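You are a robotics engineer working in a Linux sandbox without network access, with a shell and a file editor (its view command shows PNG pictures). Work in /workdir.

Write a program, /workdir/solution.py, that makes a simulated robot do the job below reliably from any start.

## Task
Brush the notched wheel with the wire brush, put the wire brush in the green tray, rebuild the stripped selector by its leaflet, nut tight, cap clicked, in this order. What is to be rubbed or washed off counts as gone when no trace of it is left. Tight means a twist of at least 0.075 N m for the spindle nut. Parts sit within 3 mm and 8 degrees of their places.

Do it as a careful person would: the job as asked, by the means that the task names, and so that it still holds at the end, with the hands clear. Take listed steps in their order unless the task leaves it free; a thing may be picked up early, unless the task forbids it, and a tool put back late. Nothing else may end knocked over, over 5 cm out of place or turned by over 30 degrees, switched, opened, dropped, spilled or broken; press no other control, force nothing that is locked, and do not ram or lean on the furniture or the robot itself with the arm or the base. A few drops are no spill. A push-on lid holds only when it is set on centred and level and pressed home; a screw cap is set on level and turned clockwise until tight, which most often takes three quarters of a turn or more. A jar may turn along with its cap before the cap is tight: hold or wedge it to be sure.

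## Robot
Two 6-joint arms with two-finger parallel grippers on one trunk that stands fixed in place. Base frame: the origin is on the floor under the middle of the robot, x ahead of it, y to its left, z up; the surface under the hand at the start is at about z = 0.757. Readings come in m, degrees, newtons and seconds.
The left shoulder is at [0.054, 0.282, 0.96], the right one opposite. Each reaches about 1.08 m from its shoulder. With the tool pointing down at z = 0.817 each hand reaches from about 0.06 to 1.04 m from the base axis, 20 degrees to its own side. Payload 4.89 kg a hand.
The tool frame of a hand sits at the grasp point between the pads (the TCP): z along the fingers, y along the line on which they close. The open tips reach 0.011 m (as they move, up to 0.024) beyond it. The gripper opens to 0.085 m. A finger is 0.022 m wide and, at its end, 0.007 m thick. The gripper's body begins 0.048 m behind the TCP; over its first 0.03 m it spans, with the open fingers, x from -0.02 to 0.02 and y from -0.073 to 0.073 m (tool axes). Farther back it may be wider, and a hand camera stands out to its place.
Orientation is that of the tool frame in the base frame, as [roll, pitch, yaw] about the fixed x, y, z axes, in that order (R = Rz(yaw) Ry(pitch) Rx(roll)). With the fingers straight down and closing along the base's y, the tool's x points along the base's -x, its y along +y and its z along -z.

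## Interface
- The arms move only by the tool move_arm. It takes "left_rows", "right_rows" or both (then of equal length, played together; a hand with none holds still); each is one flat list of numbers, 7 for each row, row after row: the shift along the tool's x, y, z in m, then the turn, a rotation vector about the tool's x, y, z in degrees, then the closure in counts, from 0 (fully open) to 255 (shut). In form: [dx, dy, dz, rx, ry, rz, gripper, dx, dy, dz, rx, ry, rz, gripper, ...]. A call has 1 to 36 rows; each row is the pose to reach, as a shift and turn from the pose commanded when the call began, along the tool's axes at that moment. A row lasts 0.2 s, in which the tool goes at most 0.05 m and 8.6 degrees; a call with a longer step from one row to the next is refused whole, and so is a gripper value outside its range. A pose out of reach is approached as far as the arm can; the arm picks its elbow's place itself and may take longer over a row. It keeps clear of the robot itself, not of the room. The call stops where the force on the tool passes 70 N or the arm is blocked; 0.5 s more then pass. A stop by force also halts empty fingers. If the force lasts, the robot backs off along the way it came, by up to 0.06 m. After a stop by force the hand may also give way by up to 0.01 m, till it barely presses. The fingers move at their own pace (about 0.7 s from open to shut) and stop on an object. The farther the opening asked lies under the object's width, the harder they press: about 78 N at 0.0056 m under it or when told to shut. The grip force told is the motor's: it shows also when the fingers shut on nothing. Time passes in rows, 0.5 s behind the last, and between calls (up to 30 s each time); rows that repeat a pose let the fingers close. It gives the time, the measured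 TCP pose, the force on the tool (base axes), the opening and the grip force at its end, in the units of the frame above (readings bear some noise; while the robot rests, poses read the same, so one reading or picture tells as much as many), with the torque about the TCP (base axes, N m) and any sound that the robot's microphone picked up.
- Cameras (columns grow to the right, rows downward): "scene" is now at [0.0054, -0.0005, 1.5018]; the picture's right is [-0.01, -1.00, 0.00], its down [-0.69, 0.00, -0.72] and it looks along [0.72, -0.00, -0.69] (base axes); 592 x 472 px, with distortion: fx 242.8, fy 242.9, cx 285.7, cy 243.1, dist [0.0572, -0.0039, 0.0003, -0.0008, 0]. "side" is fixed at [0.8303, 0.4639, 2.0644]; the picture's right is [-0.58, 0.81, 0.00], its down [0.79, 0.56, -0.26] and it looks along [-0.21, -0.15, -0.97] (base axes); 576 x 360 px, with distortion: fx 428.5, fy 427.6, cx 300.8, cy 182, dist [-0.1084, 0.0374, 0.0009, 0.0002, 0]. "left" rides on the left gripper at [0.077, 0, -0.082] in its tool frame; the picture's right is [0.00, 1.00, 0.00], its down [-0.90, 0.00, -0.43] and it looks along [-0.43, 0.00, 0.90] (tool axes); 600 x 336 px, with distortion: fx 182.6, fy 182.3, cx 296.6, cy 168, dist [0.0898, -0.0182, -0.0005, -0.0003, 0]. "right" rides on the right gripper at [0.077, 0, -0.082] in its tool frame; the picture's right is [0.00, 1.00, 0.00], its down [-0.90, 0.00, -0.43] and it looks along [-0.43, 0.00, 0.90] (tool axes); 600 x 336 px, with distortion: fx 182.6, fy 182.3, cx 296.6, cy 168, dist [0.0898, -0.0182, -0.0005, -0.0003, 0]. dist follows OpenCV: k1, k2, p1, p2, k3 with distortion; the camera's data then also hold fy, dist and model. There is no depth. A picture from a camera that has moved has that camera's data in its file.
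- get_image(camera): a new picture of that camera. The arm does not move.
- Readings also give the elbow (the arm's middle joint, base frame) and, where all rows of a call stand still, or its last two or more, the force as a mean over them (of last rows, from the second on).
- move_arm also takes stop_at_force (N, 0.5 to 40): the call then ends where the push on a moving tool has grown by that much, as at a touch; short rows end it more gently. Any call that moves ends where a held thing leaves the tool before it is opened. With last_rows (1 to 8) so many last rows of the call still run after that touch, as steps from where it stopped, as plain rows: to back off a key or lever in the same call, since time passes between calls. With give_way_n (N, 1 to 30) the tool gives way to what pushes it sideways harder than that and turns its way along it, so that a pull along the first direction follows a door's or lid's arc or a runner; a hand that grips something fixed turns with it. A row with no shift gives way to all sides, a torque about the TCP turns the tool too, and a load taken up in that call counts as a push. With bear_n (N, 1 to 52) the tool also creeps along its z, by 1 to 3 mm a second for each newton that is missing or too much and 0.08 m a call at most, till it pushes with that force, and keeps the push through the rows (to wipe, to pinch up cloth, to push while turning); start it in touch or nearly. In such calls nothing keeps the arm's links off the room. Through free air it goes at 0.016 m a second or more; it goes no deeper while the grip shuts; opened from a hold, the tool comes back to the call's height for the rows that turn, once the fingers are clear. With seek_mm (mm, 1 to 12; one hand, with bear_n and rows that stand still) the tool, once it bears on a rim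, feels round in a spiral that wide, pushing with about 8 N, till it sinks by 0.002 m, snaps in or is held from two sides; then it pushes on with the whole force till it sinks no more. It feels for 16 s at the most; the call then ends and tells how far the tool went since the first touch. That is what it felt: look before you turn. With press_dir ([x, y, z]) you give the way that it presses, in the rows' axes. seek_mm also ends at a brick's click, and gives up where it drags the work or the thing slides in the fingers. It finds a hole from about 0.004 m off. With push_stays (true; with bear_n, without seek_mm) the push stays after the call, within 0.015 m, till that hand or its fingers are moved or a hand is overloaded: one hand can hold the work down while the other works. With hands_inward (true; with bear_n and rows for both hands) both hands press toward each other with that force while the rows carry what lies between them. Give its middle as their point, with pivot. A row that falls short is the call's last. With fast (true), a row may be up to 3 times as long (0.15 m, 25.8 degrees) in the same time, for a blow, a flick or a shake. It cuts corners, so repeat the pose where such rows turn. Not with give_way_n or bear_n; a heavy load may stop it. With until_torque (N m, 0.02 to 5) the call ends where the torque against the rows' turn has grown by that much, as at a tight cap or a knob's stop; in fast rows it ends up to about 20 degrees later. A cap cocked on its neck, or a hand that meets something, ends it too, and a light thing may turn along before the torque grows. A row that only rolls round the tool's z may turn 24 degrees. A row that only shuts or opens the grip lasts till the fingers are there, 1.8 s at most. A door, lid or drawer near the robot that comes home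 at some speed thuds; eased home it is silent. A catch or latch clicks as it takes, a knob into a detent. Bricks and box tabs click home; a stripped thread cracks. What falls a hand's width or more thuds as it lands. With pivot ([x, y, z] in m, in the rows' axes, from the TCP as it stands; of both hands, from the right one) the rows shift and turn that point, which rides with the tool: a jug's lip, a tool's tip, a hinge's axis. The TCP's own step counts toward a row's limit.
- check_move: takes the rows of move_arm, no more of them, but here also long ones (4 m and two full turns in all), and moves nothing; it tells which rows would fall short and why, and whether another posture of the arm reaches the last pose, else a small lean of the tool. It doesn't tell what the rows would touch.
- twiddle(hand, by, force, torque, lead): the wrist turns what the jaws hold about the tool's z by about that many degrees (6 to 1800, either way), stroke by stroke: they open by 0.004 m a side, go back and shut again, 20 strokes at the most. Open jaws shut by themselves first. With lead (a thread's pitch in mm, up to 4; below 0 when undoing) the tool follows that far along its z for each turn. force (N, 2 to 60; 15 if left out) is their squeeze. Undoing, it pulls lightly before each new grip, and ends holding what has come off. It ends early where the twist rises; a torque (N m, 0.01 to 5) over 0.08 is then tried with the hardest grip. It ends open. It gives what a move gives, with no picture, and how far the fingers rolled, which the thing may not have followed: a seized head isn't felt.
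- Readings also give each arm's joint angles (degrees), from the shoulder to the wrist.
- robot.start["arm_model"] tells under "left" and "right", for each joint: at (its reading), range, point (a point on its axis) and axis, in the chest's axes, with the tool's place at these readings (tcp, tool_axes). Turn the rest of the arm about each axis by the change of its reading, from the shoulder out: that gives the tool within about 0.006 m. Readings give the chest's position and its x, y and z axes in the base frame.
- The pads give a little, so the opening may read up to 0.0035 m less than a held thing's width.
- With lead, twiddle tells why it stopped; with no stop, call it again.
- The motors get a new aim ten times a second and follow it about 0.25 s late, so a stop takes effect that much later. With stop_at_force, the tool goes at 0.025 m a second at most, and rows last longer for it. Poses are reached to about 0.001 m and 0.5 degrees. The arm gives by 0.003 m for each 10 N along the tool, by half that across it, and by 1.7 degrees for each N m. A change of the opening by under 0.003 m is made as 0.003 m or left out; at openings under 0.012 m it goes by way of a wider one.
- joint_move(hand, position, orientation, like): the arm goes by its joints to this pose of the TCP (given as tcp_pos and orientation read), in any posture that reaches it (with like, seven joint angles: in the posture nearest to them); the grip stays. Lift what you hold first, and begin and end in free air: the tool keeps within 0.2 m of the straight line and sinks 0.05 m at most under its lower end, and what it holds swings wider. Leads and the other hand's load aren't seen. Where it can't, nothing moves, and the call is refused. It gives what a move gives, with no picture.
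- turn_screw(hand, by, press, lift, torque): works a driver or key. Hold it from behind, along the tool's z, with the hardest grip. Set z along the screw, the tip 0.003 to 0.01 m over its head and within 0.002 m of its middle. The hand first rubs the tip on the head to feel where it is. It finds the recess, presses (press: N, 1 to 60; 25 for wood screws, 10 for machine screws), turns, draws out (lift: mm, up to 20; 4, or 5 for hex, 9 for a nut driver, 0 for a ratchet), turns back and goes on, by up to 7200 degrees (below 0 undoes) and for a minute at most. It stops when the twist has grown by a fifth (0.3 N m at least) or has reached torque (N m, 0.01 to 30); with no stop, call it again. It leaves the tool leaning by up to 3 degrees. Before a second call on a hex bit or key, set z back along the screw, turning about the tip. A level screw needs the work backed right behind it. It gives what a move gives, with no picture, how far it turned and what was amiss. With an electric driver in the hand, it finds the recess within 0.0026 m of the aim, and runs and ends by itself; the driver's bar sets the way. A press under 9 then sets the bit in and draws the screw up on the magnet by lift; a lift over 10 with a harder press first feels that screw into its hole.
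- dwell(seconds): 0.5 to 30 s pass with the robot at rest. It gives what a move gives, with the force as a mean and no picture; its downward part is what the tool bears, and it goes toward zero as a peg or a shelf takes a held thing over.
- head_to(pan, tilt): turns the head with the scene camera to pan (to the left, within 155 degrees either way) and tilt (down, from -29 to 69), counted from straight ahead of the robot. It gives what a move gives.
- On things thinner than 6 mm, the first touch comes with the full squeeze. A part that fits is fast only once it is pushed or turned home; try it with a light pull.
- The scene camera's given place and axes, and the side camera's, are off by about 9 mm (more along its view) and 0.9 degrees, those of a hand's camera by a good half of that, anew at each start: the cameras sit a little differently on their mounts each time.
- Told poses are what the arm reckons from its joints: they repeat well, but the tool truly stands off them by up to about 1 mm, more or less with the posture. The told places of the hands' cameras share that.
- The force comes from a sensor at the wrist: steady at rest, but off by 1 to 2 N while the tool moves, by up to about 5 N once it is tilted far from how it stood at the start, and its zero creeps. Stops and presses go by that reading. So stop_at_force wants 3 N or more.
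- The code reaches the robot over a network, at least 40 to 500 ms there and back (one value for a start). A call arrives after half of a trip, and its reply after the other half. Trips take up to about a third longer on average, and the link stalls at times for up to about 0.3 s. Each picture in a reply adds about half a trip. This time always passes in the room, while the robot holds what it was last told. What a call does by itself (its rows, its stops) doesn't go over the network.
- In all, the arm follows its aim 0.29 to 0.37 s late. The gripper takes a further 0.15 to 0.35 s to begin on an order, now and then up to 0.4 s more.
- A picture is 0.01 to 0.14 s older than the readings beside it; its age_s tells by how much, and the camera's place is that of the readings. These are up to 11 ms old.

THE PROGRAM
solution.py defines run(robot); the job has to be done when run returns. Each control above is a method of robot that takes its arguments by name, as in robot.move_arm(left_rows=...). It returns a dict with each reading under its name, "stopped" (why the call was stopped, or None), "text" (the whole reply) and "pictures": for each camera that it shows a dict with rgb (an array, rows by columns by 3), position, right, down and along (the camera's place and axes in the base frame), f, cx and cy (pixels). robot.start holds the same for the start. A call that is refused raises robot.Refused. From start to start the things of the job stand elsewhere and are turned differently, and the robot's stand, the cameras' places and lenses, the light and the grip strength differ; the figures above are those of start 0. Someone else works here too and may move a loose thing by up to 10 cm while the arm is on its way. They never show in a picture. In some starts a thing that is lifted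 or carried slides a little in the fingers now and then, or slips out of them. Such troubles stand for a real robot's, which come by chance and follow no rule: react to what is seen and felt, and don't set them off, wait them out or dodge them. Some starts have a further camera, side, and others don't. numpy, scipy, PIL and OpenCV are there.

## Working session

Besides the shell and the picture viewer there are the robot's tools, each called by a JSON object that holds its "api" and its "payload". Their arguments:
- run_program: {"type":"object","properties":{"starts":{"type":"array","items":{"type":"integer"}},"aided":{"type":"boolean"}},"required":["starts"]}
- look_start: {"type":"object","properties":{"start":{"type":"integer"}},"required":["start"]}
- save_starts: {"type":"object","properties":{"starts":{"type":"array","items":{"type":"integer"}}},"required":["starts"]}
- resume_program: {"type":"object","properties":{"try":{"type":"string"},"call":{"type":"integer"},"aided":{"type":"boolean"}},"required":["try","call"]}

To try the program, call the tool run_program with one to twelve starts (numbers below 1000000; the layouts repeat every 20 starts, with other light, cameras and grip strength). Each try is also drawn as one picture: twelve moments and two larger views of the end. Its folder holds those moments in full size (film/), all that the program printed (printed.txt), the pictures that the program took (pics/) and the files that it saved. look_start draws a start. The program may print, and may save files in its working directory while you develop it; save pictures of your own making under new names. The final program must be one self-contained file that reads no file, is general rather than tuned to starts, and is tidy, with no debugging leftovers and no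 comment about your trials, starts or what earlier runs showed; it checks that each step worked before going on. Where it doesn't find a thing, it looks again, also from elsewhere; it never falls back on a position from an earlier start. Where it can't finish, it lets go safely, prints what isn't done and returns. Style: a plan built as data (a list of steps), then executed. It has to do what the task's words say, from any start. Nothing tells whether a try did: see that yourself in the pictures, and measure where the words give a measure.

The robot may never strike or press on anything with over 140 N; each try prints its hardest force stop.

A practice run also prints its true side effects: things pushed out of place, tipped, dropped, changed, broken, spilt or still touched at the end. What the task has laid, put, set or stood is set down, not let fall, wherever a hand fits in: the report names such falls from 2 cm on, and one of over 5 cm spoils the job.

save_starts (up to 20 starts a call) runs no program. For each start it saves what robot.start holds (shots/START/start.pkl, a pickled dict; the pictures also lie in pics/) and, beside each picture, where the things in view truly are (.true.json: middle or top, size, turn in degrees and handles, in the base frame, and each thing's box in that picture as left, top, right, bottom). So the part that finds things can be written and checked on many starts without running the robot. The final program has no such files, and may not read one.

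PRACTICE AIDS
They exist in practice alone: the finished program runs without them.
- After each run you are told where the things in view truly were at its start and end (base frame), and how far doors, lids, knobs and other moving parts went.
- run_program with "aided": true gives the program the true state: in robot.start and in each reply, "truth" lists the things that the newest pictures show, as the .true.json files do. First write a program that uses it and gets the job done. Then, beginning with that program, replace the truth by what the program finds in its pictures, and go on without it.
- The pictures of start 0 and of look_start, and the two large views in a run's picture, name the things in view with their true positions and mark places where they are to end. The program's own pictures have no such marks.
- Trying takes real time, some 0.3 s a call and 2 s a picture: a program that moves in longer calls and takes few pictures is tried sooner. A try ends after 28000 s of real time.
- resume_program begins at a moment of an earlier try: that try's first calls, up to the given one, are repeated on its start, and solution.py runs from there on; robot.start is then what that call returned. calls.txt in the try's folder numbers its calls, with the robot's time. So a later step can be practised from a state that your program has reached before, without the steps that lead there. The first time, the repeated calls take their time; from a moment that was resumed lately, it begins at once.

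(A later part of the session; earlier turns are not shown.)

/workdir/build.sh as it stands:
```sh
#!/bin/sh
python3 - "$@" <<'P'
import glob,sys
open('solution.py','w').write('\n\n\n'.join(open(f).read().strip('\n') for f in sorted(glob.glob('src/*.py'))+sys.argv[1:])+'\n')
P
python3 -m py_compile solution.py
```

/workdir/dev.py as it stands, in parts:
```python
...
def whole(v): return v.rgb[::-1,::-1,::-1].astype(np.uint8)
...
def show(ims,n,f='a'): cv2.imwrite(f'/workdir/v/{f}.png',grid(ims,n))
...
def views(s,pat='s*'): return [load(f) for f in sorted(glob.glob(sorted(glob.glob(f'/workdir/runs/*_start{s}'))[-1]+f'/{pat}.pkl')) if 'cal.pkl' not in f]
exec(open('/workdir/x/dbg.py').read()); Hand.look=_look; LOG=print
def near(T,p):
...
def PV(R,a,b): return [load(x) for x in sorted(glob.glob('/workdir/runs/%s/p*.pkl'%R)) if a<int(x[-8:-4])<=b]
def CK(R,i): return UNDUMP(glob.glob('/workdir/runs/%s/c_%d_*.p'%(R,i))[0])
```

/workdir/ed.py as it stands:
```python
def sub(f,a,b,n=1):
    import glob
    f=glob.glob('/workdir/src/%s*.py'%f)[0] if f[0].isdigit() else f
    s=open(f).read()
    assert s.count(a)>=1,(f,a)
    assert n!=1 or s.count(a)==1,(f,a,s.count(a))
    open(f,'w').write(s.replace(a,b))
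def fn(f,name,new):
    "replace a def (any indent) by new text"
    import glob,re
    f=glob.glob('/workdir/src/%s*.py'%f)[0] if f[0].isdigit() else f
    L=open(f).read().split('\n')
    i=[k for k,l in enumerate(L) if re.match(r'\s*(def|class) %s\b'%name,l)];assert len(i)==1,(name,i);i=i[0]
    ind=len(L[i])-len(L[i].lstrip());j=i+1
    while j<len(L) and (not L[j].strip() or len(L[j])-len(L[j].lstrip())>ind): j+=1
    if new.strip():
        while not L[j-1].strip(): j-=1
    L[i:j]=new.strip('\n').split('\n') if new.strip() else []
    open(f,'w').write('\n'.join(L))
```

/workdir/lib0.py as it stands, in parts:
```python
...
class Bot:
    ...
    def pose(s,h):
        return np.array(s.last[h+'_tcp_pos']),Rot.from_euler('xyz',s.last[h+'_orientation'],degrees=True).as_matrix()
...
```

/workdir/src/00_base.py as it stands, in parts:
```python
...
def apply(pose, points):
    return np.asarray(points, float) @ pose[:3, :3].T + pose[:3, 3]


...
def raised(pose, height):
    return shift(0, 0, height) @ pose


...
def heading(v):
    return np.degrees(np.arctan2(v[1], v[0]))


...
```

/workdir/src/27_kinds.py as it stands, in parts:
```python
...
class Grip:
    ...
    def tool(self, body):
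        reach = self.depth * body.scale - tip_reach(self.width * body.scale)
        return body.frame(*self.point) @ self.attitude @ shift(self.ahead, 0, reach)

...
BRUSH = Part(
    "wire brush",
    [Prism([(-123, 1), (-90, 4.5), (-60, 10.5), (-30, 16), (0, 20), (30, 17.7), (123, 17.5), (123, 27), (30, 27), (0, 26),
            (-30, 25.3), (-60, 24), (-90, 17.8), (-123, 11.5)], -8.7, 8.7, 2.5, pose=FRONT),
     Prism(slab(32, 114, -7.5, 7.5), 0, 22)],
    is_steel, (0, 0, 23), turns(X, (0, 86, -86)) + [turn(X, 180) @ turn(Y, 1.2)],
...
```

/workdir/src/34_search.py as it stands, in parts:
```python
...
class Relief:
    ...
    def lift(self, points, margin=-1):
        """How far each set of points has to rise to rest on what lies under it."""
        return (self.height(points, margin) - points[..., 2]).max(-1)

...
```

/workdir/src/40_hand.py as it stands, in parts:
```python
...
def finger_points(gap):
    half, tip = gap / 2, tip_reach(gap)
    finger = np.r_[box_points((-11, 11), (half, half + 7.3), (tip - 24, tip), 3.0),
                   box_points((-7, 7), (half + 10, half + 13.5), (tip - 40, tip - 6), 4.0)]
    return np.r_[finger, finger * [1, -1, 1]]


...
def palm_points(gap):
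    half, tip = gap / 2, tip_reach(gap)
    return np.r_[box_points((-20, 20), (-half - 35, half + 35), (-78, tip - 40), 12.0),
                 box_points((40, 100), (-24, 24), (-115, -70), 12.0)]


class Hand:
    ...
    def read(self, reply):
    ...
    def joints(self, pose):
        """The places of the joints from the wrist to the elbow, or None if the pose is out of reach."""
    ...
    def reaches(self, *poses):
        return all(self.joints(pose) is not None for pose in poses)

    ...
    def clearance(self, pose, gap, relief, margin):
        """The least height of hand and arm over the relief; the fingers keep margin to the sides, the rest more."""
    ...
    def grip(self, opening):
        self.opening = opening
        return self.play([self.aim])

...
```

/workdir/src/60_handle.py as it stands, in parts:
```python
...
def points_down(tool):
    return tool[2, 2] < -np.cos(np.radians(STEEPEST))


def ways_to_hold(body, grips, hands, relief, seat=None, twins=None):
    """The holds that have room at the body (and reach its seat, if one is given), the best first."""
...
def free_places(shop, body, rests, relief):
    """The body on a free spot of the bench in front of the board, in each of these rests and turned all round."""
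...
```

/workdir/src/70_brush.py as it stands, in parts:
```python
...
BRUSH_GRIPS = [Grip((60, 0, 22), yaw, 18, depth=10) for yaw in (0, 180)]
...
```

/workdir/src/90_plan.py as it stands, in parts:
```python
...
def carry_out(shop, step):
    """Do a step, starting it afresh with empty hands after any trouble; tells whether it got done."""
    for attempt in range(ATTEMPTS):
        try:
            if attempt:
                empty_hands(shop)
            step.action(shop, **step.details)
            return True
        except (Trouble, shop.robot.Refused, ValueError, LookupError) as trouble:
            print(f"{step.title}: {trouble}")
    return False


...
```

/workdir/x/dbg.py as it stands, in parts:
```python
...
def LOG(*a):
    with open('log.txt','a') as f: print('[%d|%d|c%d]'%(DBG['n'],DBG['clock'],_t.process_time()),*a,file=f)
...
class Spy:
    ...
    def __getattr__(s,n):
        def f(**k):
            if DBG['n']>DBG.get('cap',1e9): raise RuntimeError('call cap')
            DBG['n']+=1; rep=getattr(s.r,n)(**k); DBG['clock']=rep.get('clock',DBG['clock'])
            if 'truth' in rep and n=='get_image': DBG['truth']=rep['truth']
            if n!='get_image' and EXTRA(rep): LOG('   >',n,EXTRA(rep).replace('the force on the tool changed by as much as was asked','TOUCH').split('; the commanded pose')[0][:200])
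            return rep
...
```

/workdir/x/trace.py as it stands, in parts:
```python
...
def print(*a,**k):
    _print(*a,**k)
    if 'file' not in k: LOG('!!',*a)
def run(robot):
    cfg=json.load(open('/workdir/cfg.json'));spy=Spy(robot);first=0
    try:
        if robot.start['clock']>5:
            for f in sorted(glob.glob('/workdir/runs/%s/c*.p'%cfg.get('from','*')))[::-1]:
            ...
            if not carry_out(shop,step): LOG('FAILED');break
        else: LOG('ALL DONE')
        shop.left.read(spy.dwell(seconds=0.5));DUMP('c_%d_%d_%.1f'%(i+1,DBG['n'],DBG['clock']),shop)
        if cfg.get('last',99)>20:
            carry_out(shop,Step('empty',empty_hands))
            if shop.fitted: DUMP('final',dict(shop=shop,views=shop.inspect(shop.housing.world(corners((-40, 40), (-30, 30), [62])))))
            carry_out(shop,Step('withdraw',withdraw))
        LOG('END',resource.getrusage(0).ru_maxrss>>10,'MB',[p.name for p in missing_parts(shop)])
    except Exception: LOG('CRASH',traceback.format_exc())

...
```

```bash
cd /workdir && cat > /tmp/e.py <<'E'
from ed import *
sub('90',"except (Trouble, shop.robot.Refused, ValueError, LookupError) as trouble:","except Exception as trouble:")
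sub('x/dbg.py',"raise RuntimeError('call cap')","raise GeneratorExit('call cap')")
sub('x/trace.py',"    except Exception: LOG('CRASH',traceback.format_exc())","    except (Exception,GeneratorExit): LOG('CRASH',traceback.format_exc())")
sub('x/trace.py',"""    if 'file' not in k: LOG('!!',*a)
""","""    if 'file' not in k:
        LOG('!!',*a)
        import sys
        if sys.exc_info()[0] not in (None,Trouble): LOG('CRASH caught',traceback.format_exc())
""")
E
PYTHONPATH=. python3 /tmp/e.py; echo '{"cap":300,"from":"035_*"}' > cfg.json; ./build.sh x/dbg.py x/trace.py; df -h /workdir | tail -1; du -sh runs; cat sm
```

```text
/dev/vda        252G   12G   70G  15% /
11G	runs
#!/bin/sh
# sm RUNPREFIX : short summary of each try
for d in runs/$1_*; do echo "== $d"; grep -h '!!\|CRASH\|Error\|FAILED\|ALL DONE\|END \|NOT THERE\|GO miss\|logfail\|passed to\|heard: [^s]\|dirty\|feel_round' $d/log.txt | sed 's/  */ /g; s/\[ /[/g; s/^\[\([0-9]*\)|[0-9]*|c[0-9]*\]/\1/; s/ gap.*//; s/ | stopped.*//; s/> move_arm heard: //' | cut -c1-${W:-110} | tr '\n' ';'; echo; grep STATE $d/log.txt | tail -1 | sed 's/.*STATE *//; s/ t0//g'; done
```

{"api": "run_program", "payload": {"starts": [40,41,43,54,56,48], "aided": true}}

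```text
start 40: the program ran to its end; ended at 619 s after 355 calls; force stops 0; side effects: none; picture: runs/035_start40/film.png
truly, at the start (base frame, m): wire brush middle [0.933, -0.044, 0.772], turned 99.0 degrees; notched wheel middle [0.73, 0.054, 0.783], turned 92.0 degrees; green tray top [0.682, -0.328, 0.761], turned -81.0 degrees; shift arm middle [0.591, 0.217, 0.776], turned 29.0 degrees; selector spindle middle [0.74, -0.026, 0.799], turned -88.0 degrees; lever spring middle [0.659, 0.444, 0.773], turned 132.0 degrees; detent lever middle [0.75, 0.412, 0.772], turned -177.0 degrees; brass shoe middle [0.598, 0.114, 0.771], turned 14.0 degrees; cable adjuster middle [0.63, -0.026, 0.772], turned 2.0 degrees; cable adjuster middle [0.632, -0.09, 0.772], turned 2.0 degrees; spindle nut middle [0.658, 0.345, 0.771], turned 174.0 degrees; black pivot cap middle [0.731, 0.367, 0.771], turned 23.0 degrees; selector housing middle [0.723, 0.183, 0.811], turned -88.0 degrees; selector parts board middle [0.677, 0.171, 0.771], turned -88.0 degrees; green tray middle [0.682, -0.328, 0.764], turned -81.0 degrees; selector wheel middle [0.936, 0.402, 0.803], turned to 0.0 degrees (shut -36.0, open 36.0)
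truly, at the end (base frame, m): wire brush middle [0.933, -0.044, 0.772], turned 99.0 degrees; notched wheel middle [0.73, 0.054, 0.783], turned 92.0 degrees; green tray top [0.682, -0.328, 0.761], turned -81.0 degrees; shift arm middle [0.591, 0.217, 0.776], turned 29.0 degrees; selector spindle middle [0.74, -0.026, 0.799], turned -88.0 degrees; detent lever middle [0.75, 0.412, 0.772], turned -177.0 degrees; brass shoe middle [0.598, 0.114, 0.771], turned 14.0 degrees; cable adjuster middle [0.63, -0.026, 0.772], turned 2.0 degrees; cable adjuster middle [0.632, -0.09, 0.772], turned 2.0 degrees; black pivot cap middle [0.731, 0.367, 0.771], turned 23.0 degrees; piston middle [0.615, -0.541, 0.787], turned -58.0 degrees; stator plate middle [0.603, -0.627, 0.767], turned -78.0 degrees
truly, parts that move: selector wheel turns from -36 (shut) to 36 (open) degrees: 0 at the start, 0 to 0 on the way, 0 at the end; roller lever turns from 0 (shut) to 18 (open) degrees: 0 at the start, 0 to 0 on the way, 0 at the end; lever roller turns from 0 (shut) to 360 (open) degrees: 0.1 at the start, 0.1 to 0.1 on the way, 0.1 at the end
brush the notched wheel: no hand can get at the wire brush
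brush the notched wheel: no hand can get at the wire brush
brush the notched wheel: no hand can get at the wire brush
brush the notched wheel: no hand can get at the wire brush
brush the notched wheel: no hand can get at the wire brush
brush the notched wheel: no hand can get at the wire brush
brush the notched wheel: no hand can get at the wire brush

start 41: the program ran to its end; ended at 1596 s after 873 calls; force stops 0; side effects: none; picture: runs/035_start41/film.png
truly, at the start (base frame, m): wire brush middle [0.915, -0.22, 0.78], turned 59.0 degrees; notched wheel middle [0.773, -0.078, 0.791], turned 81.0 degrees; green tray top [0.685, -0.463, 0.769], turned -92.0 degrees; shift arm middle [0.643, -0.041, 0.783], turned -79.0 degrees; selector spindle middle [0.767, -0.157, 0.806], turned -99.0 degrees; lever spring middle [0.873, 0.13, 0.772], turned 13.0 degrees; detent lever middle [0.79, 0.375, 0.771], turned 3.0 degrees; brass shoe middle [0.702, 0.086, 0.779], turned -58.0 degrees; cable adjuster middle [0.661, -0.135, 0.78], turned -9.0 degrees; cable adjuster middle [0.651, -0.198, 0.78], turned -9.0 degrees; spindle nut middle [0.832, 0.187, 0.779], turned 10.0 degrees; black pivot cap middle [0.795, 0.251, 0.779], turned -45.0 degrees; green tray middle [0.685, -0.463, 0.772], turned -92.0 degrees; selector parts board middle [0.745, 0.046, 0.779], turned -99.0 degrees; selector housing middle [0.791, 0.049, 0.818], turned -99.0 degrees; piston middle [0.545, -0.641, 0.794], turned -69.0 degrees
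truly, at the end (base frame, m): wire brush middle [0.685, -0.462, 0.784], turned -92.0 degrees; notched wheel middle [0.79, 0.049, 0.847], turned -100.0 degrees; green tray top [0.685, -0.463, 0.769], turned -92.0 degrees; shift arm middle [0.769, 0.052, 0.808], turned -100.0 degrees; selector spindle middle [0.79, 0.049, 0.831], turned -99.0 degrees; lever spring middle [0.822, 0.087, 0.842], turned 74.0 degrees; detent lever middle [0.811, 0.089, 0.847], turned -99.0 degrees; brass shoe middle [0.743, 0.057, 0.812], turned -101.0 degrees; cable adjuster middle [0.789, -0.013, 0.843], turned -11.0 degrees; cable adjuster middle [0.81, -0.017, 0.842], turned -10.0 degrees; spindle nut middle [0.79, 0.049, 0.86], turned -174.0 degrees; black pivot cap middle [0.822, 0.088, 0.862], turned -50.0 degrees; piston middle [0.545, -0.641, 0.794], turned -69.0 degrees; stator plate middle [0.517, -0.723, 0.775], turned -89.0 degrees; green tray middle [0.685, -0.463, 0.772], turned -92.0 degrees
truly, parts that move: roller lever turns from 0 (shut) to 18 (open) degrees: 0.1 at the start, 0.1 to 0.1 on the way, 0.1 at the end; selector wheel turns from -36 (shut) to 36 (open) degrees: 0 at the start, 0 to 0 on the way, 0 at the end; lever roller turns from 0 (shut) to 360 (open) degrees: 0.2 at the start, 0.2 to 0.2 on the way, 0.2 at the end; degreaser spray trigger turns from 0 (shut) to 20 (open) degrees: -0 at the start, -0 to -0 on the way, -0 at the end

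start 43: the program ran to its end; ended at 1680 s after 940 calls; force stops 0; side effects: none; picture: runs/035_start43/film.png
truly, at the start (base frame, m): wire brush middle [0.928, -0.037, 0.771], turned 17.0 degrees; notched wheel middle [0.735, 0.131, 0.782], turned 90.0 degrees; green tray top [0.693, -0.242, 0.761], turned -77.0 degrees; shift arm middle [0.583, 0.364, 0.769], turned -175.0 degrees; selector spindle middle [0.742, 0.055, 0.797], turned -90.0 degrees; lever spring middle [0.797, 0.45, 0.764], turned -85.0 degrees; detent lever middle [0.578, 0.241, 0.765], turned -160.0 degrees; brass shoe middle [0.63, 0.26, 0.771], turned 89.0 degrees; cable adjuster middle [0.638, 0.06, 0.771], turned 0.0 degrees; cable adjuster middle [0.637, -0.001, 0.771], turned 0.0 degrees; spindle nut middle [0.671, 0.335, 0.77], turned 129.0 degrees; black pivot cap middle [0.691, 0.421, 0.771], turned -155.0 degrees; green tray middle [0.693, -0.242, 0.764], turned -77.0 degrees; selector housing middle [0.734, 0.254, 0.809], turned -90.0 degrees; selector parts board middle [0.69, 0.245, 0.771], turned -90.0 degrees; piston middle [0.599, -0.465, 0.787], turned -60.0 degrees
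truly, at the end (base frame, m): wire brush middle [0.693, -0.241, 0.775], turned -77.0 degrees; notched wheel middle [0.733, 0.254, 0.836], turned -91.0 degrees; green tray top [0.693, -0.242, 0.761], turned -77.0 degrees; shift arm middle [0.712, 0.254, 0.799], turned -90.0 degrees; selector spindle middle [0.733, 0.254, 0.821], turned -91.0 degrees; lever spring middle [0.758, 0.296, 0.831], turned -28.0 degrees; detent lever middle [0.746, 0.295, 0.837], turned -89.0 degrees; brass shoe middle [0.687, 0.254, 0.803], turned 90.0 degrees; cable adjuster middle [0.762, 0.195, 0.832], turned -1.0 degrees; cable adjuster middle [0.741, 0.195, 0.832], turned -2.0 degrees; spindle nut middle [0.733, 0.254, 0.849], turned 90.0 degrees; black pivot cap middle [0.758, 0.296, 0.851], turned -161.0 degrees; piston middle [0.599, -0.465, 0.787], turned -60.0 degrees; stator plate middle [0.584, -0.55, 0.767], turned -80.0 degrees; grease tin lid middle [0.518, -0.795, 0.805], turned -90.0 degrees
truly, parts that move: roller lever turns from 0 (shut) to 18 (open) degrees: 0 at the start, 0 to 0 on the way, 0 at the end; selector wheel turns from -36 (shut) to 36 (open) degrees: 0 at the start, 0 to 0 on the way, 0 at the end; degreaser spray trigger turns from 0 (shut) to 20 (open) degrees: -0 at the start, -0 to -0 on the way, -0 at the end; lever roller turns from 0 (shut) to 360 (open) degrees: 0 at the start, 0 to 0 on the way, 0 at the end
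put on the detent lever: the right hand fell short
put on the detent lever: the right hand fell short

start 54: the program ran to its end; ended at 1723 s after 889 calls; force stops 0; side effects: none; picture: runs/035_start54/film.png
truly, at the start (base frame, m): wire brush middle [0.847, -0.148, 0.768], turned 66.0 degrees; notched wheel middle [0.651, -0.064, 0.776], turned -164.0 degrees; green tray top [0.616, -0.442, 0.758], turned -96.0 degrees; shift arm middle [0.628, 0.093, 0.772], turned -104.0 degrees; selector spindle middle [0.71, -0.127, 0.794], turned -94.0 degrees; lever spring middle [0.728, 0.386, 0.761], turned 129.0 degrees; detent lever middle [0.667, 0.395, 0.76], turned -48.0 degrees; brass shoe middle [0.661, 0.241, 0.768], turned 18.0 degrees; cable adjuster middle [0.607, -0.115, 0.768], turned -4.0 degrees; cable adjuster middle [0.602, -0.176, 0.768], turned -4.0 degrees; spindle nut middle [0.718, 0.258, 0.767], turned 17.0 degrees; black pivot cap middle [0.67, 0.296, 0.768], turned 37.0 degrees; green tray middle [0.616, -0.442, 0.761], turned -96.0 degrees; selector housing middle [0.717, 0.071, 0.805], turned -94.0 degrees; selector parts board middle [0.673, 0.065, 0.768], turned -94.0 degrees; gear selector leaflet middle [0.727, 0.679, 0.894], turned -83.0 degrees
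truly, at the end (base frame, m): 
truly, parts that move: roller lever turns from 0 (shut) to 18 (open) degrees: 0 at the start, 0 to 0 on the way, 0 at the end; selector wheel turns from -36 (shut) to 36 (open) degrees: 0 at the start, 0 to 0 on the way, 0 at the end; lever roller turns from 0 (shut) to 360 (open) degrees: 0.1 at the start, 0.1 to 0.1 on the way, 0.1 at the end

start 56: the program ran to its end; ended at 2095 s after 1091 calls; force stops 0; side effects: none; picture: runs/035_start56/film.png
truly, at the start (base frame, m): wire brush middle [0.817, -0.229, 0.777], turned 56.0 degrees; notched wheel middle [0.626, -0.052, 0.784], turned -180.0 degrees; green tray top [0.587, -0.397, 0.766], turned -83.0 degrees; shift arm middle [0.539, -0.051, 0.78], turned -33.0 degrees; selector spindle middle [0.689, -0.109, 0.803], turned -93.0 degrees; lever spring middle [0.733, 0.308, 0.777], turned 141.0 degrees; detent lever middle [0.541, 0.156, 0.768], turned -172.0 degrees; brass shoe middle [0.549, 0.362, 0.771], turned -3.0 degrees; cable adjuster middle [0.582, -0.099, 0.776], turned -3.0 degrees; cable adjuster middle [0.578, -0.162, 0.776], turned -3.0 degrees; spindle nut middle [0.686, 0.229, 0.775], turned 134.0 degrees; black pivot cap middle [0.647, 0.254, 0.776], turned 48.0 degrees; selector housing middle [0.692, 0.096, 0.815], turned -93.0 degrees; selector parts board middle [0.646, 0.089, 0.776], turned -93.0 degrees; green tray middle [0.587, -0.397, 0.769], turned -83.0 degrees; selector wheel middle [0.925, 0.294, 0.813], turned to 0.0 degrees (shut -36.0, open 36.0)
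truly, at the end (base frame, m): 
truly, parts that move: selector wheel turns from -36 (shut) to 36 (open) degrees: 0 at the start, 0 to 0 on the way, 0 at the end; roller lever turns from 0 (shut) to 18 (open) degrees: 0.1 at the start, 0.1 to 0.1 on the way, 0.1 at the end; lever roller turns from 0 (shut) to 360 (open) degrees: 0.2 at the start, 0.2 to 0.2 on the way, 0.2 at the end
plug in the front cable adjuster: the cable adjuster does not go home

start 48: the program ran to its end; ended at 1519 s after 927 calls; force stops 0; side effects: none; picture: runs/035_start48/film.png
truly, at the start (base frame, m): wire brush middle [0.792, 0.027, 0.781], turned 78.0 degrees; notched wheel middle [0.575, 0.127, 0.789], turned 1.0 degrees; green tray top [0.556, -0.259, 0.77], turned -81.0 degrees; shift arm middle [0.471, 0.03, 0.779], turned -18.0 degrees; selector spindle middle [0.641, 0.053, 0.807], turned -87.0 degrees; lever spring middle [0.65, 0.38, 0.781], turned 97.0 degrees; detent lever middle [0.47, 0.218, 0.775], turned -46.0 degrees; brass shoe middle [0.571, 0.447, 0.78], turned -89.0 degrees; cable adjuster middle [0.533, 0.051, 0.78], turned 3.0 degrees; cable adjuster middle [0.537, -0.013, 0.78], turned 3.0 degrees; spindle nut middle [0.553, 0.326, 0.779], turned -169.0 degrees; black pivot cap middle [0.508, 0.433, 0.78], turned -148.0 degrees; selector housing middle [0.619, 0.258, 0.819], turned -87.0 degrees; selector parts board middle [0.575, 0.245, 0.78], turned -87.0 degrees; green tray middle [0.556, -0.259, 0.773], turned -81.0 degrees; selector wheel middle [0.829, 0.481, 0.813], turned to 0.0 degrees (shut -36.0, open 36.0)
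truly, at the end (base frame, m): wire brush middle [0.555, -0.258, 0.785], turned -80.0 degrees; notched wheel middle [0.618, 0.257, 0.848], turned -87.0 degrees; green tray top [0.556, -0.259, 0.77], turned -81.0 degrees; shift arm middle [0.597, 0.257, 0.809], turned -87.0 degrees; selector spindle middle [0.619, 0.257, 0.831], turned -88.0 degrees; lever spring middle [0.641, 0.302, 0.842], turned 152.0 degrees; detent lever middle [0.63, 0.3, 0.848], turned -84.0 degrees; brass shoe middle [0.571, 0.255, 0.813], turned -89.0 degrees; cable adjuster middle [0.652, 0.198, 0.843], turned 1.0 degrees; cable adjuster middle [0.631, 0.197, 0.843], turned 2.0 degrees; spindle nut middle [0.619, 0.257, 0.861], turned -125.0 degrees; black pivot cap middle [0.642, 0.302, 0.863], turned -166.0 degrees; piston middle [0.528, -0.469, 0.794], turned -57.0 degrees; stator plate middle [0.519, -0.555, 0.777], turned -77.0 degrees; grease tin lid middle [0.469, -0.803, 0.812], turned -87.0 degrees
truly, parts that move: selector wheel turns from -36 (shut) to 36 (open) degrees: 0 at the start, 0 to 0 on the way, 0 at the end; roller lever turns from 0 (shut) to 18 (open) degrees: 0.1 at the start, 0.1 to 0.1 on the way, 0.1 at the end; degreaser spray trigger turns from 0 (shut) to 20 (open) degrees: -0 at the start, -0 to -0 on the way, -0 at the end; lever roller turns from 0 (shut) to 360 (open) degrees: 0.1 at the start, 0.1 to 0.1 on the way, 0.1 at the end
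slide in the shift arm: the shift arm slipped from the fingers
put on the spring: the lever spring slipped from the fingers
```

```bash
cd /workdir; ./sm 035; ./st 035_start40 2 | head -20 | cut -c1-200; grep -n -B8 "fell short" runs/035_start43/log.txt | cut -c1-200
```

```text
== runs/035_start40
224 !! brush the notched wheel: no hand can get at the wire brush;245 !! brush the notched wheel: no hand can get at the wire brush;267 !! brush the notched wheel: no hand can get at the wire brush;289 !! brush the notched wheel: no hand can get at the wire brush;311 !! brush the notched wheel: no hand can get at the wire brush;332 !! brush the notched wheel: no hand can get at the wire brush;353 !! brush the notched wheel: no hand can get at the wire brush;353 FAILED;355 END 480 MB [];
== runs/035_start41
263 dirty [-35.6, -17.8, 0, 17.8, 35.6];298 dirty [];862 ALL DONE;873 END 481 MB [];
h-99 whee 0,1,74 y-1 | arm 0,-21,35 y-1 | spin 0,1,58 y0 | spri -43,27,69 y173 | leve -43,15,74 y0 t3 | shoe 0,-48,39 y-2 | adju 63,9,70 y88 t93 | adju 63,31,69 y89 t94 | nut 0,1,87 y-75 | cap -44,26,90 y49
== runs/035_start43
264 dirty [-35.6, -17.8, 0, 17.8, 35.6];299 dirty [];617 !! put on the detent lever: the right hand fell short;635 !! put on the detent lever: the right hand fell short;761 feel_round [-43.9 26.6 84.3] y90;929 ALL DONE;940 END 493 MB [];
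h-90 whee 0,1,74 y-1 | arm 0,-22,35 y0 t1 | spin 0,1,58 y-1 | spri -44,27,69 y62 | leve -43,14,75 y1 t2 | shoe 0,-48,39 y-180 t1 | adju 62,31,70 y89 t94 | adju 62,9,70 y88 t93 | nut 0,1,88 y-180 | cap -44,27,90 y-71
== runs/035_start48
232 dirty [-35.6, -17.8, 0, 17.8, 35.6];267 dirty [];348 !! slide in the shift arm: the shift arm slipped from the fingers;577 !! put on the spring: the lever spring slipped from the fingers;736 feel_round [-43.6 26.2 85.3] y90;916 ALL DONE;927 END 471 MB [];
h-87 whee 1,-1,75 y0 | arm 0,-22,35 y0 | spin 1,0,57 y-1 | spri -44,25,69 y-121 t180 | leve -42,14,75 y3 t2 | shoe 0,-49,39 y-2 | adju 63,31,70 y88 t93 | adju 63,10,70 y89 t93 | nut 1,0,88 y-38 | cap -44,26,90 y-79
== runs/035_start54
243 dirty [-35.6, -17.8, 0, 17.8, 35.6];278 dirty [];878 ALL DONE;889 END 532 MB [];
h-95 whee 1,1,74 y0 | arm 0,-22,34 y0 | spin 0,1,57 y0 | spri -45,26,69 y168 | leve -44,15,74 y2 t2 | shoe 0,-48,39 y179 | adju 62,32,70 y89 t93 | adju 63,10,70 y89 t93 | nut 0,1,88 y14 | cap -45,26,89 y132
== runs/035_start56
310 dirty [-35.6, -17.8, 0, 17.8, 35.6];345 dirty [];1017 !! plug in the front cable adjuster: the cable adjuster does not go home;1080 ALL DONE;1091 END 569 MB [];
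h-93 whee 1,0,75 y-1 | arm 0,-21,35 y-1 | spin 0,-1,58 y-2 | spri -43,26,69 y-78 | leve -44,15,75 y2 t2 | shoe 0,-48,39 y177 | adju 63,31,70 y89 t94 | adju 63,9,70 y75 t94 | nut 0,-1,88 y48 | cap -44,26,90 y133
203 STEP 2 brush the notched wheel
214 confirm wheel L1.80 [130.2 3.6 16.5] y-179 t0
224 confirm brush L1.27 [235.2 203.2 4.5] y-174 t0
224 !! brush the notched wheel: no hand can get at the wire brush
235 confirm wheel L1.73 [130.1 3.7 16.5] y-180 t0
245 confirm brush L1.26 [235.1 203.3 4.5] y-174 t0
245 !! brush the notched wheel: no hand can get at the wire brush
257 confirm wheel L1.77 [130.1 3.7 16.5] y-179 t0
267 confirm brush L1.29 [235.3 203.4 4.5] y-174 t0
267 !! brush the notched wheel: no hand can get at the wire brush
278 confirm wheel L1.84 [130.2 3.8 16.5] y-180 t0
289 confirm brush L1.30 [235.3 203.3 4.5] y-174 t0
289 !! brush the notched wheel: no hand can get at the wire brush
300 confirm wheel L1.73 [130.1 3.8 16.5] y-180 t0
311 confirm brush L1.32 [235.4 203.4 4.5] y-174 t0
311 !! brush the notched wheel: no hand can get at the wire brush
322 confirm wheel L1.76 [130.2 3.6 16.5] y-180 t0
332 confirm brush L1.22 [235.3 203.4 4.5] y-174 t0
332 !! brush the notched wheel: no hand can get at the wire brush
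343 confirm wheel L1.80 [130.3 3.7 16.5] y-180 t0
257-[601|1173|c147]  STATE  h-90 whee 0,1,74 y-1 t0 | arm -1,-22,35 y-2 t0 | spin 0,1,58 y-1 t0 | spri -44,27,69 y62 t0 | nut 0,1,88 y-180 t0
258-[601|1173|c147]  SEAT spring L1.10 [-0.1  0.2 -0.5] [0. 3. 1.] [-1.5  0.4]
259-[602|1175|c147] STEP 11 put on the detent lever
260-[611|1184|c148]  confirm lever L1.64 [  14.1 -153.8   -1.3] y-70 t168 was lever L1.66 [  14.3 -153.8   -1.5] y-70 t168
261-[611|1184|c148]  plan_move to lever L1.64 [ 255.9 -222.1   -2.9] y-150 t90 tool tilt 30
262-[611|1184|c148]  pick right w 37.5 ah 7.5 open 43 cost 77 tilt 60
263-[616|1197|c149]   rate 0.44 [  13.4 -153.8   -1.3]
264-[617|1200|c149]    > move_arm the right forearm leant on something, up to 52 N | hardest press of base, trunk or arm so far: 51 N
265:[617|1200|c149] !! put on the detent lever: the right hand fell short
--
275-[629|1218|c150]  plan_move to lever L1.70 [ 255.9 -222.1   -2.9] y-150 t90 tool tilt 30
276-[629|1218|c150]  pick right w 37.5 ah 7.5 open 43 cost 77 tilt 60
277-[630|1220|c150]    > move_arm hardest press of base, trunk or arm so far: 51 N
278-[631|1224|c150]    > move_arm hardest press of base, trunk or arm so far: 51 N
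279-[632|1229|c150]    > move_arm hardest press of base, trunk or arm so far: 51 N
280-[633|1232|c150]    > move_arm hardest press of base, trunk or arm so far: 51 N
281-[634|1232|c150]   rate 0.41 [  13.5 -153.8   -1.4]
282-[635|1234|c150]    > move_arm the right forearm leant on something, up to 49 N | hardest press of base, trunk or arm so far: 51 N
283:[635|1234|c150] !! put on the detent lever: the right hand fell short
```

View /workdir/runs/035_start40/film.png

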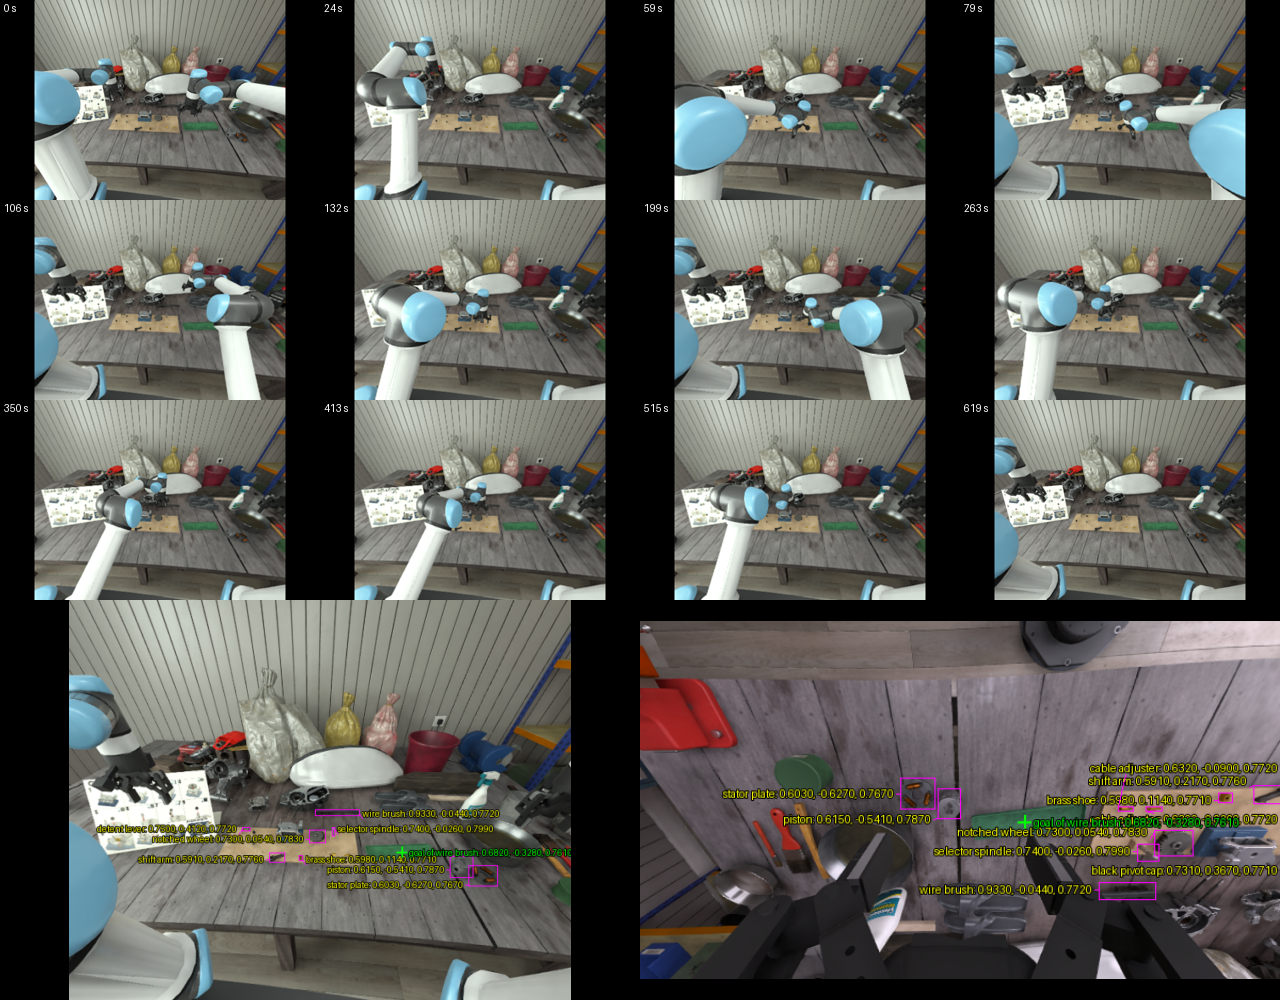

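```bash
cd /workdir && cat > /tmp/t.py <<'E'
exec(open('/workdir/dev.py').read())
shop=CK('035_start40',2)
b=[b for b in shop.loose if b.model is BRUSH][0]
print(b.middle,heading(b.pose[:3,0]),shop.bench)
relief=shop.relief(without=b)
for h in shop.hands:
    for g in BRUSH_GRIPS+[g for g in BRUSH.carries if points_down(b.pose@g.attitude)][::3]:
        t=g.tool(b);w=g.width*b.scale
        if not h.reaches(raised(t,25)): continue
        j=h.joints(t)
        print(h.name,g.point,t[:3,2].round(2),'fing %.1f'%relief.lift(apply(t,finger_points(round(w+3))),1),'palm %.1f'%relief.lift(apply(t,palm_points(round(w+3))),5),'cl %.1f'%h.clearance(t,w+3,relief,1))
z=relief.z[600:950,750:1150]-shop.bench
im=cv2.applyColorMap(np.clip(z*2.5,0,255).astype(np.uint8),cv2.COLORMAP_JET)
for p in b.feelers: cv2.circle(im,(int(p[1]+1000-750),int(p[0]-150-600)),1,(255,255,255),-1)
vs=PV('035_start40',214,224)
show([cv2.resize(im[::-1,::-1],None,fx=1,fy=1)]+[whole(v) for v in vs[:3]],2)
E
python3 /tmp/t.py | head -50
```

```text
[932.86 -44.29 771.31] 98.53241913482039 757.1706570014666
left (-40, 0, 22) [ 0.1  -0.7  -0.71] fing -8.3 palm -11.8 cl -7.0
left (-20, 0, 22) [ 0.1  -0.7  -0.71] fing -8.4 palm 35.6 cl -37.6
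left (20, 0, 22) [ 0.1  -0.7  -0.71] fing -8.7 palm 13.9 cl -16.3
left (20, 0, 22) [ 0.07 -0.49 -0.87] fing -9.6 palm 11.8 cl -13.8
left (40, 0, 22) [ 0.07 -0.49 -0.87] fing 31.8 palm 2.3 cl -31.8
left (40, 0, 22) [ 0.1  -0.7  -0.71] fing 30.2 palm 48.4 cl -50.4
left (80, 0, 22) [ 0.1  -0.7  -0.71] fing 41.2 palm 31.3 cl -41.2
left (80, 0, 22) [ 0.07 -0.49 -0.87] fing 40.3 palm 22.3 cl -40.3
left (100, 0, 22) [ 0.07 -0.49 -0.87] fing 34.7 palm 24.4 cl -34.7
left (100, 0, 22) [ 0.1  -0.7  -0.71] fing 35.6 palm 33.5 cl -35.6
```

View /workdir/v/a.png

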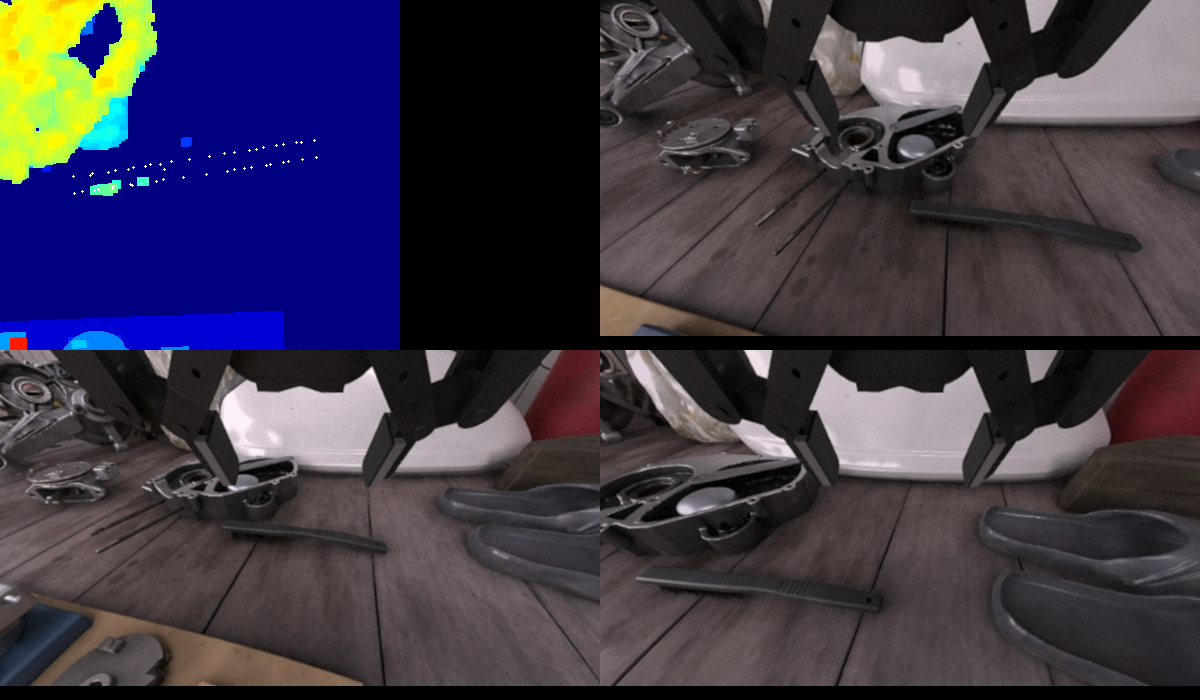

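```bash
cd /workdir && cat > /tmp/t.py <<'E'
exec(open('/workdir/dev.py').read())
shop=CK('035_start40',2)
b=[b for b in shop.loose if b.model is BRUSH][0]
relief=shop.relief(without=b)
print([h.base for h in shop.hands])
for h in shop.hands:
    for g in BRUSH_GRIPS+[g for g in BRUSH.carries if points_down(b.pose@g.attitude)]:
        t=g.tool(b);w=g.width*b.scale
        if not h.reaches(raised(t,25)) or h.name=='left': continue
        print(h.name,g.point,t[:3,2].round(2),t[:3,0].round(1),'fing %.1f'%relief.lift(apply(t,finger_points(round(w+3))),1),'palm %.1f'%relief.lift(apply(t,palm_points(round(w+3))),5),'cl %.1f'%h.clearance(t,w+3,relief,1))
holds=ways_to_hold(b,BRUSH.carries,shop.hands,relief);print([(h.hand.name,h.grip.point,h.cost) for h in holds])
places=list(free_places(shop,b,BRUSH.rests,relief));print(len(places),[len(ways_to_hold(p,BRUSH_GRIPS,[shop.right],relief)) for p in places])
shop=CK('035_start43',11)
v=PV('035_start43',615,616)[0];print(v.tool.round(2));print(np.array(shop.right.joints(v.tool)),shop.bench)
E
python3 /tmp/t.py | head -70; sed -n 615,620p runs/035_start43/calls.txt | cut -c1-300;  ./lg 035_start43 617 690 | grep -v hardest | cut -c1-150 | head -40
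```

```text
[array([ 60. , 420.1, 960.1]), array([  60. , -419.9,  960.1])]
[]
12 [2, 2, 2, 2, 0, 0, 0, 0, 0, 0, 0, 0]
[[  0.48   0.22   0.85 542.3 ]
 [  0.1   -0.98   0.19 233.7 ]
 [  0.87  -0.    -0.49 794.  ]
 [  0.     0.     0.     1.  ]]
[[ 336.67  187.14  912.8 ]
 [ 301.43  138.61  832.77]
 [ 409.04   60.46  832.77]
 [ 280.94 -115.92 1158.57]] 757.4268221066862
615 1197.7 s move_arm
616 1197.8 s get_image
617 1200.0 s move_arm
618 1201.8 s move_arm
619 1202.7 s move_arm
620 1208.1 s move_arm
617 !! put on the detent lever: the right hand fell short
629 confirm lever L1.70 [14.3 -153.9 -1.4] y-70 t168
629 plan_move to lever L1.70 [255.9 -222.1 -2.9] y-150 t90 tool tilt 30
629 pick right w 37.5 ah 7.5 open 43 cost 77 tilt 60
635 !! put on the detent lever: the right hand fell short
647 confirm lever L1.63 [14.3 -153.7 -1.4] y-70 t168
647 plan_move to lever L1.63 [255.9 -222.1 -2.9] y120 t90 tool tilt 40
647 pick left w 37.5 ah 7.5 open 43 cost 68 tilt 50
654 gap 35.9 of 35.4
657 touch [276.6 -244.4 5.5] y120 gap 35.9 F [0.9 2.1 0. ] Tz -0.17
669 confirm lever L1.56 [254.2 -222.6 -4.2] y136 t88
669 plan_move to lever L1.56 [255.9 -222.1 -0.7] y-67 t4 tool tilt 31
669 pick right w 37.5 ah 7.5 open 43 cost 54 tilt 58
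675 gap 35.2 of 35.4
678 touch [281.4 -230. 1.2] y-67 gap 35.2 F [-0.9 -2.1 0.4] Tz 0.09
689 search lever L1.34 [256.6 -222. -3.6] y-67 t18 | lever 0.94 t180
689 confirm lever L1.34 [256.6 -222. -3.6] y-67 t18
```

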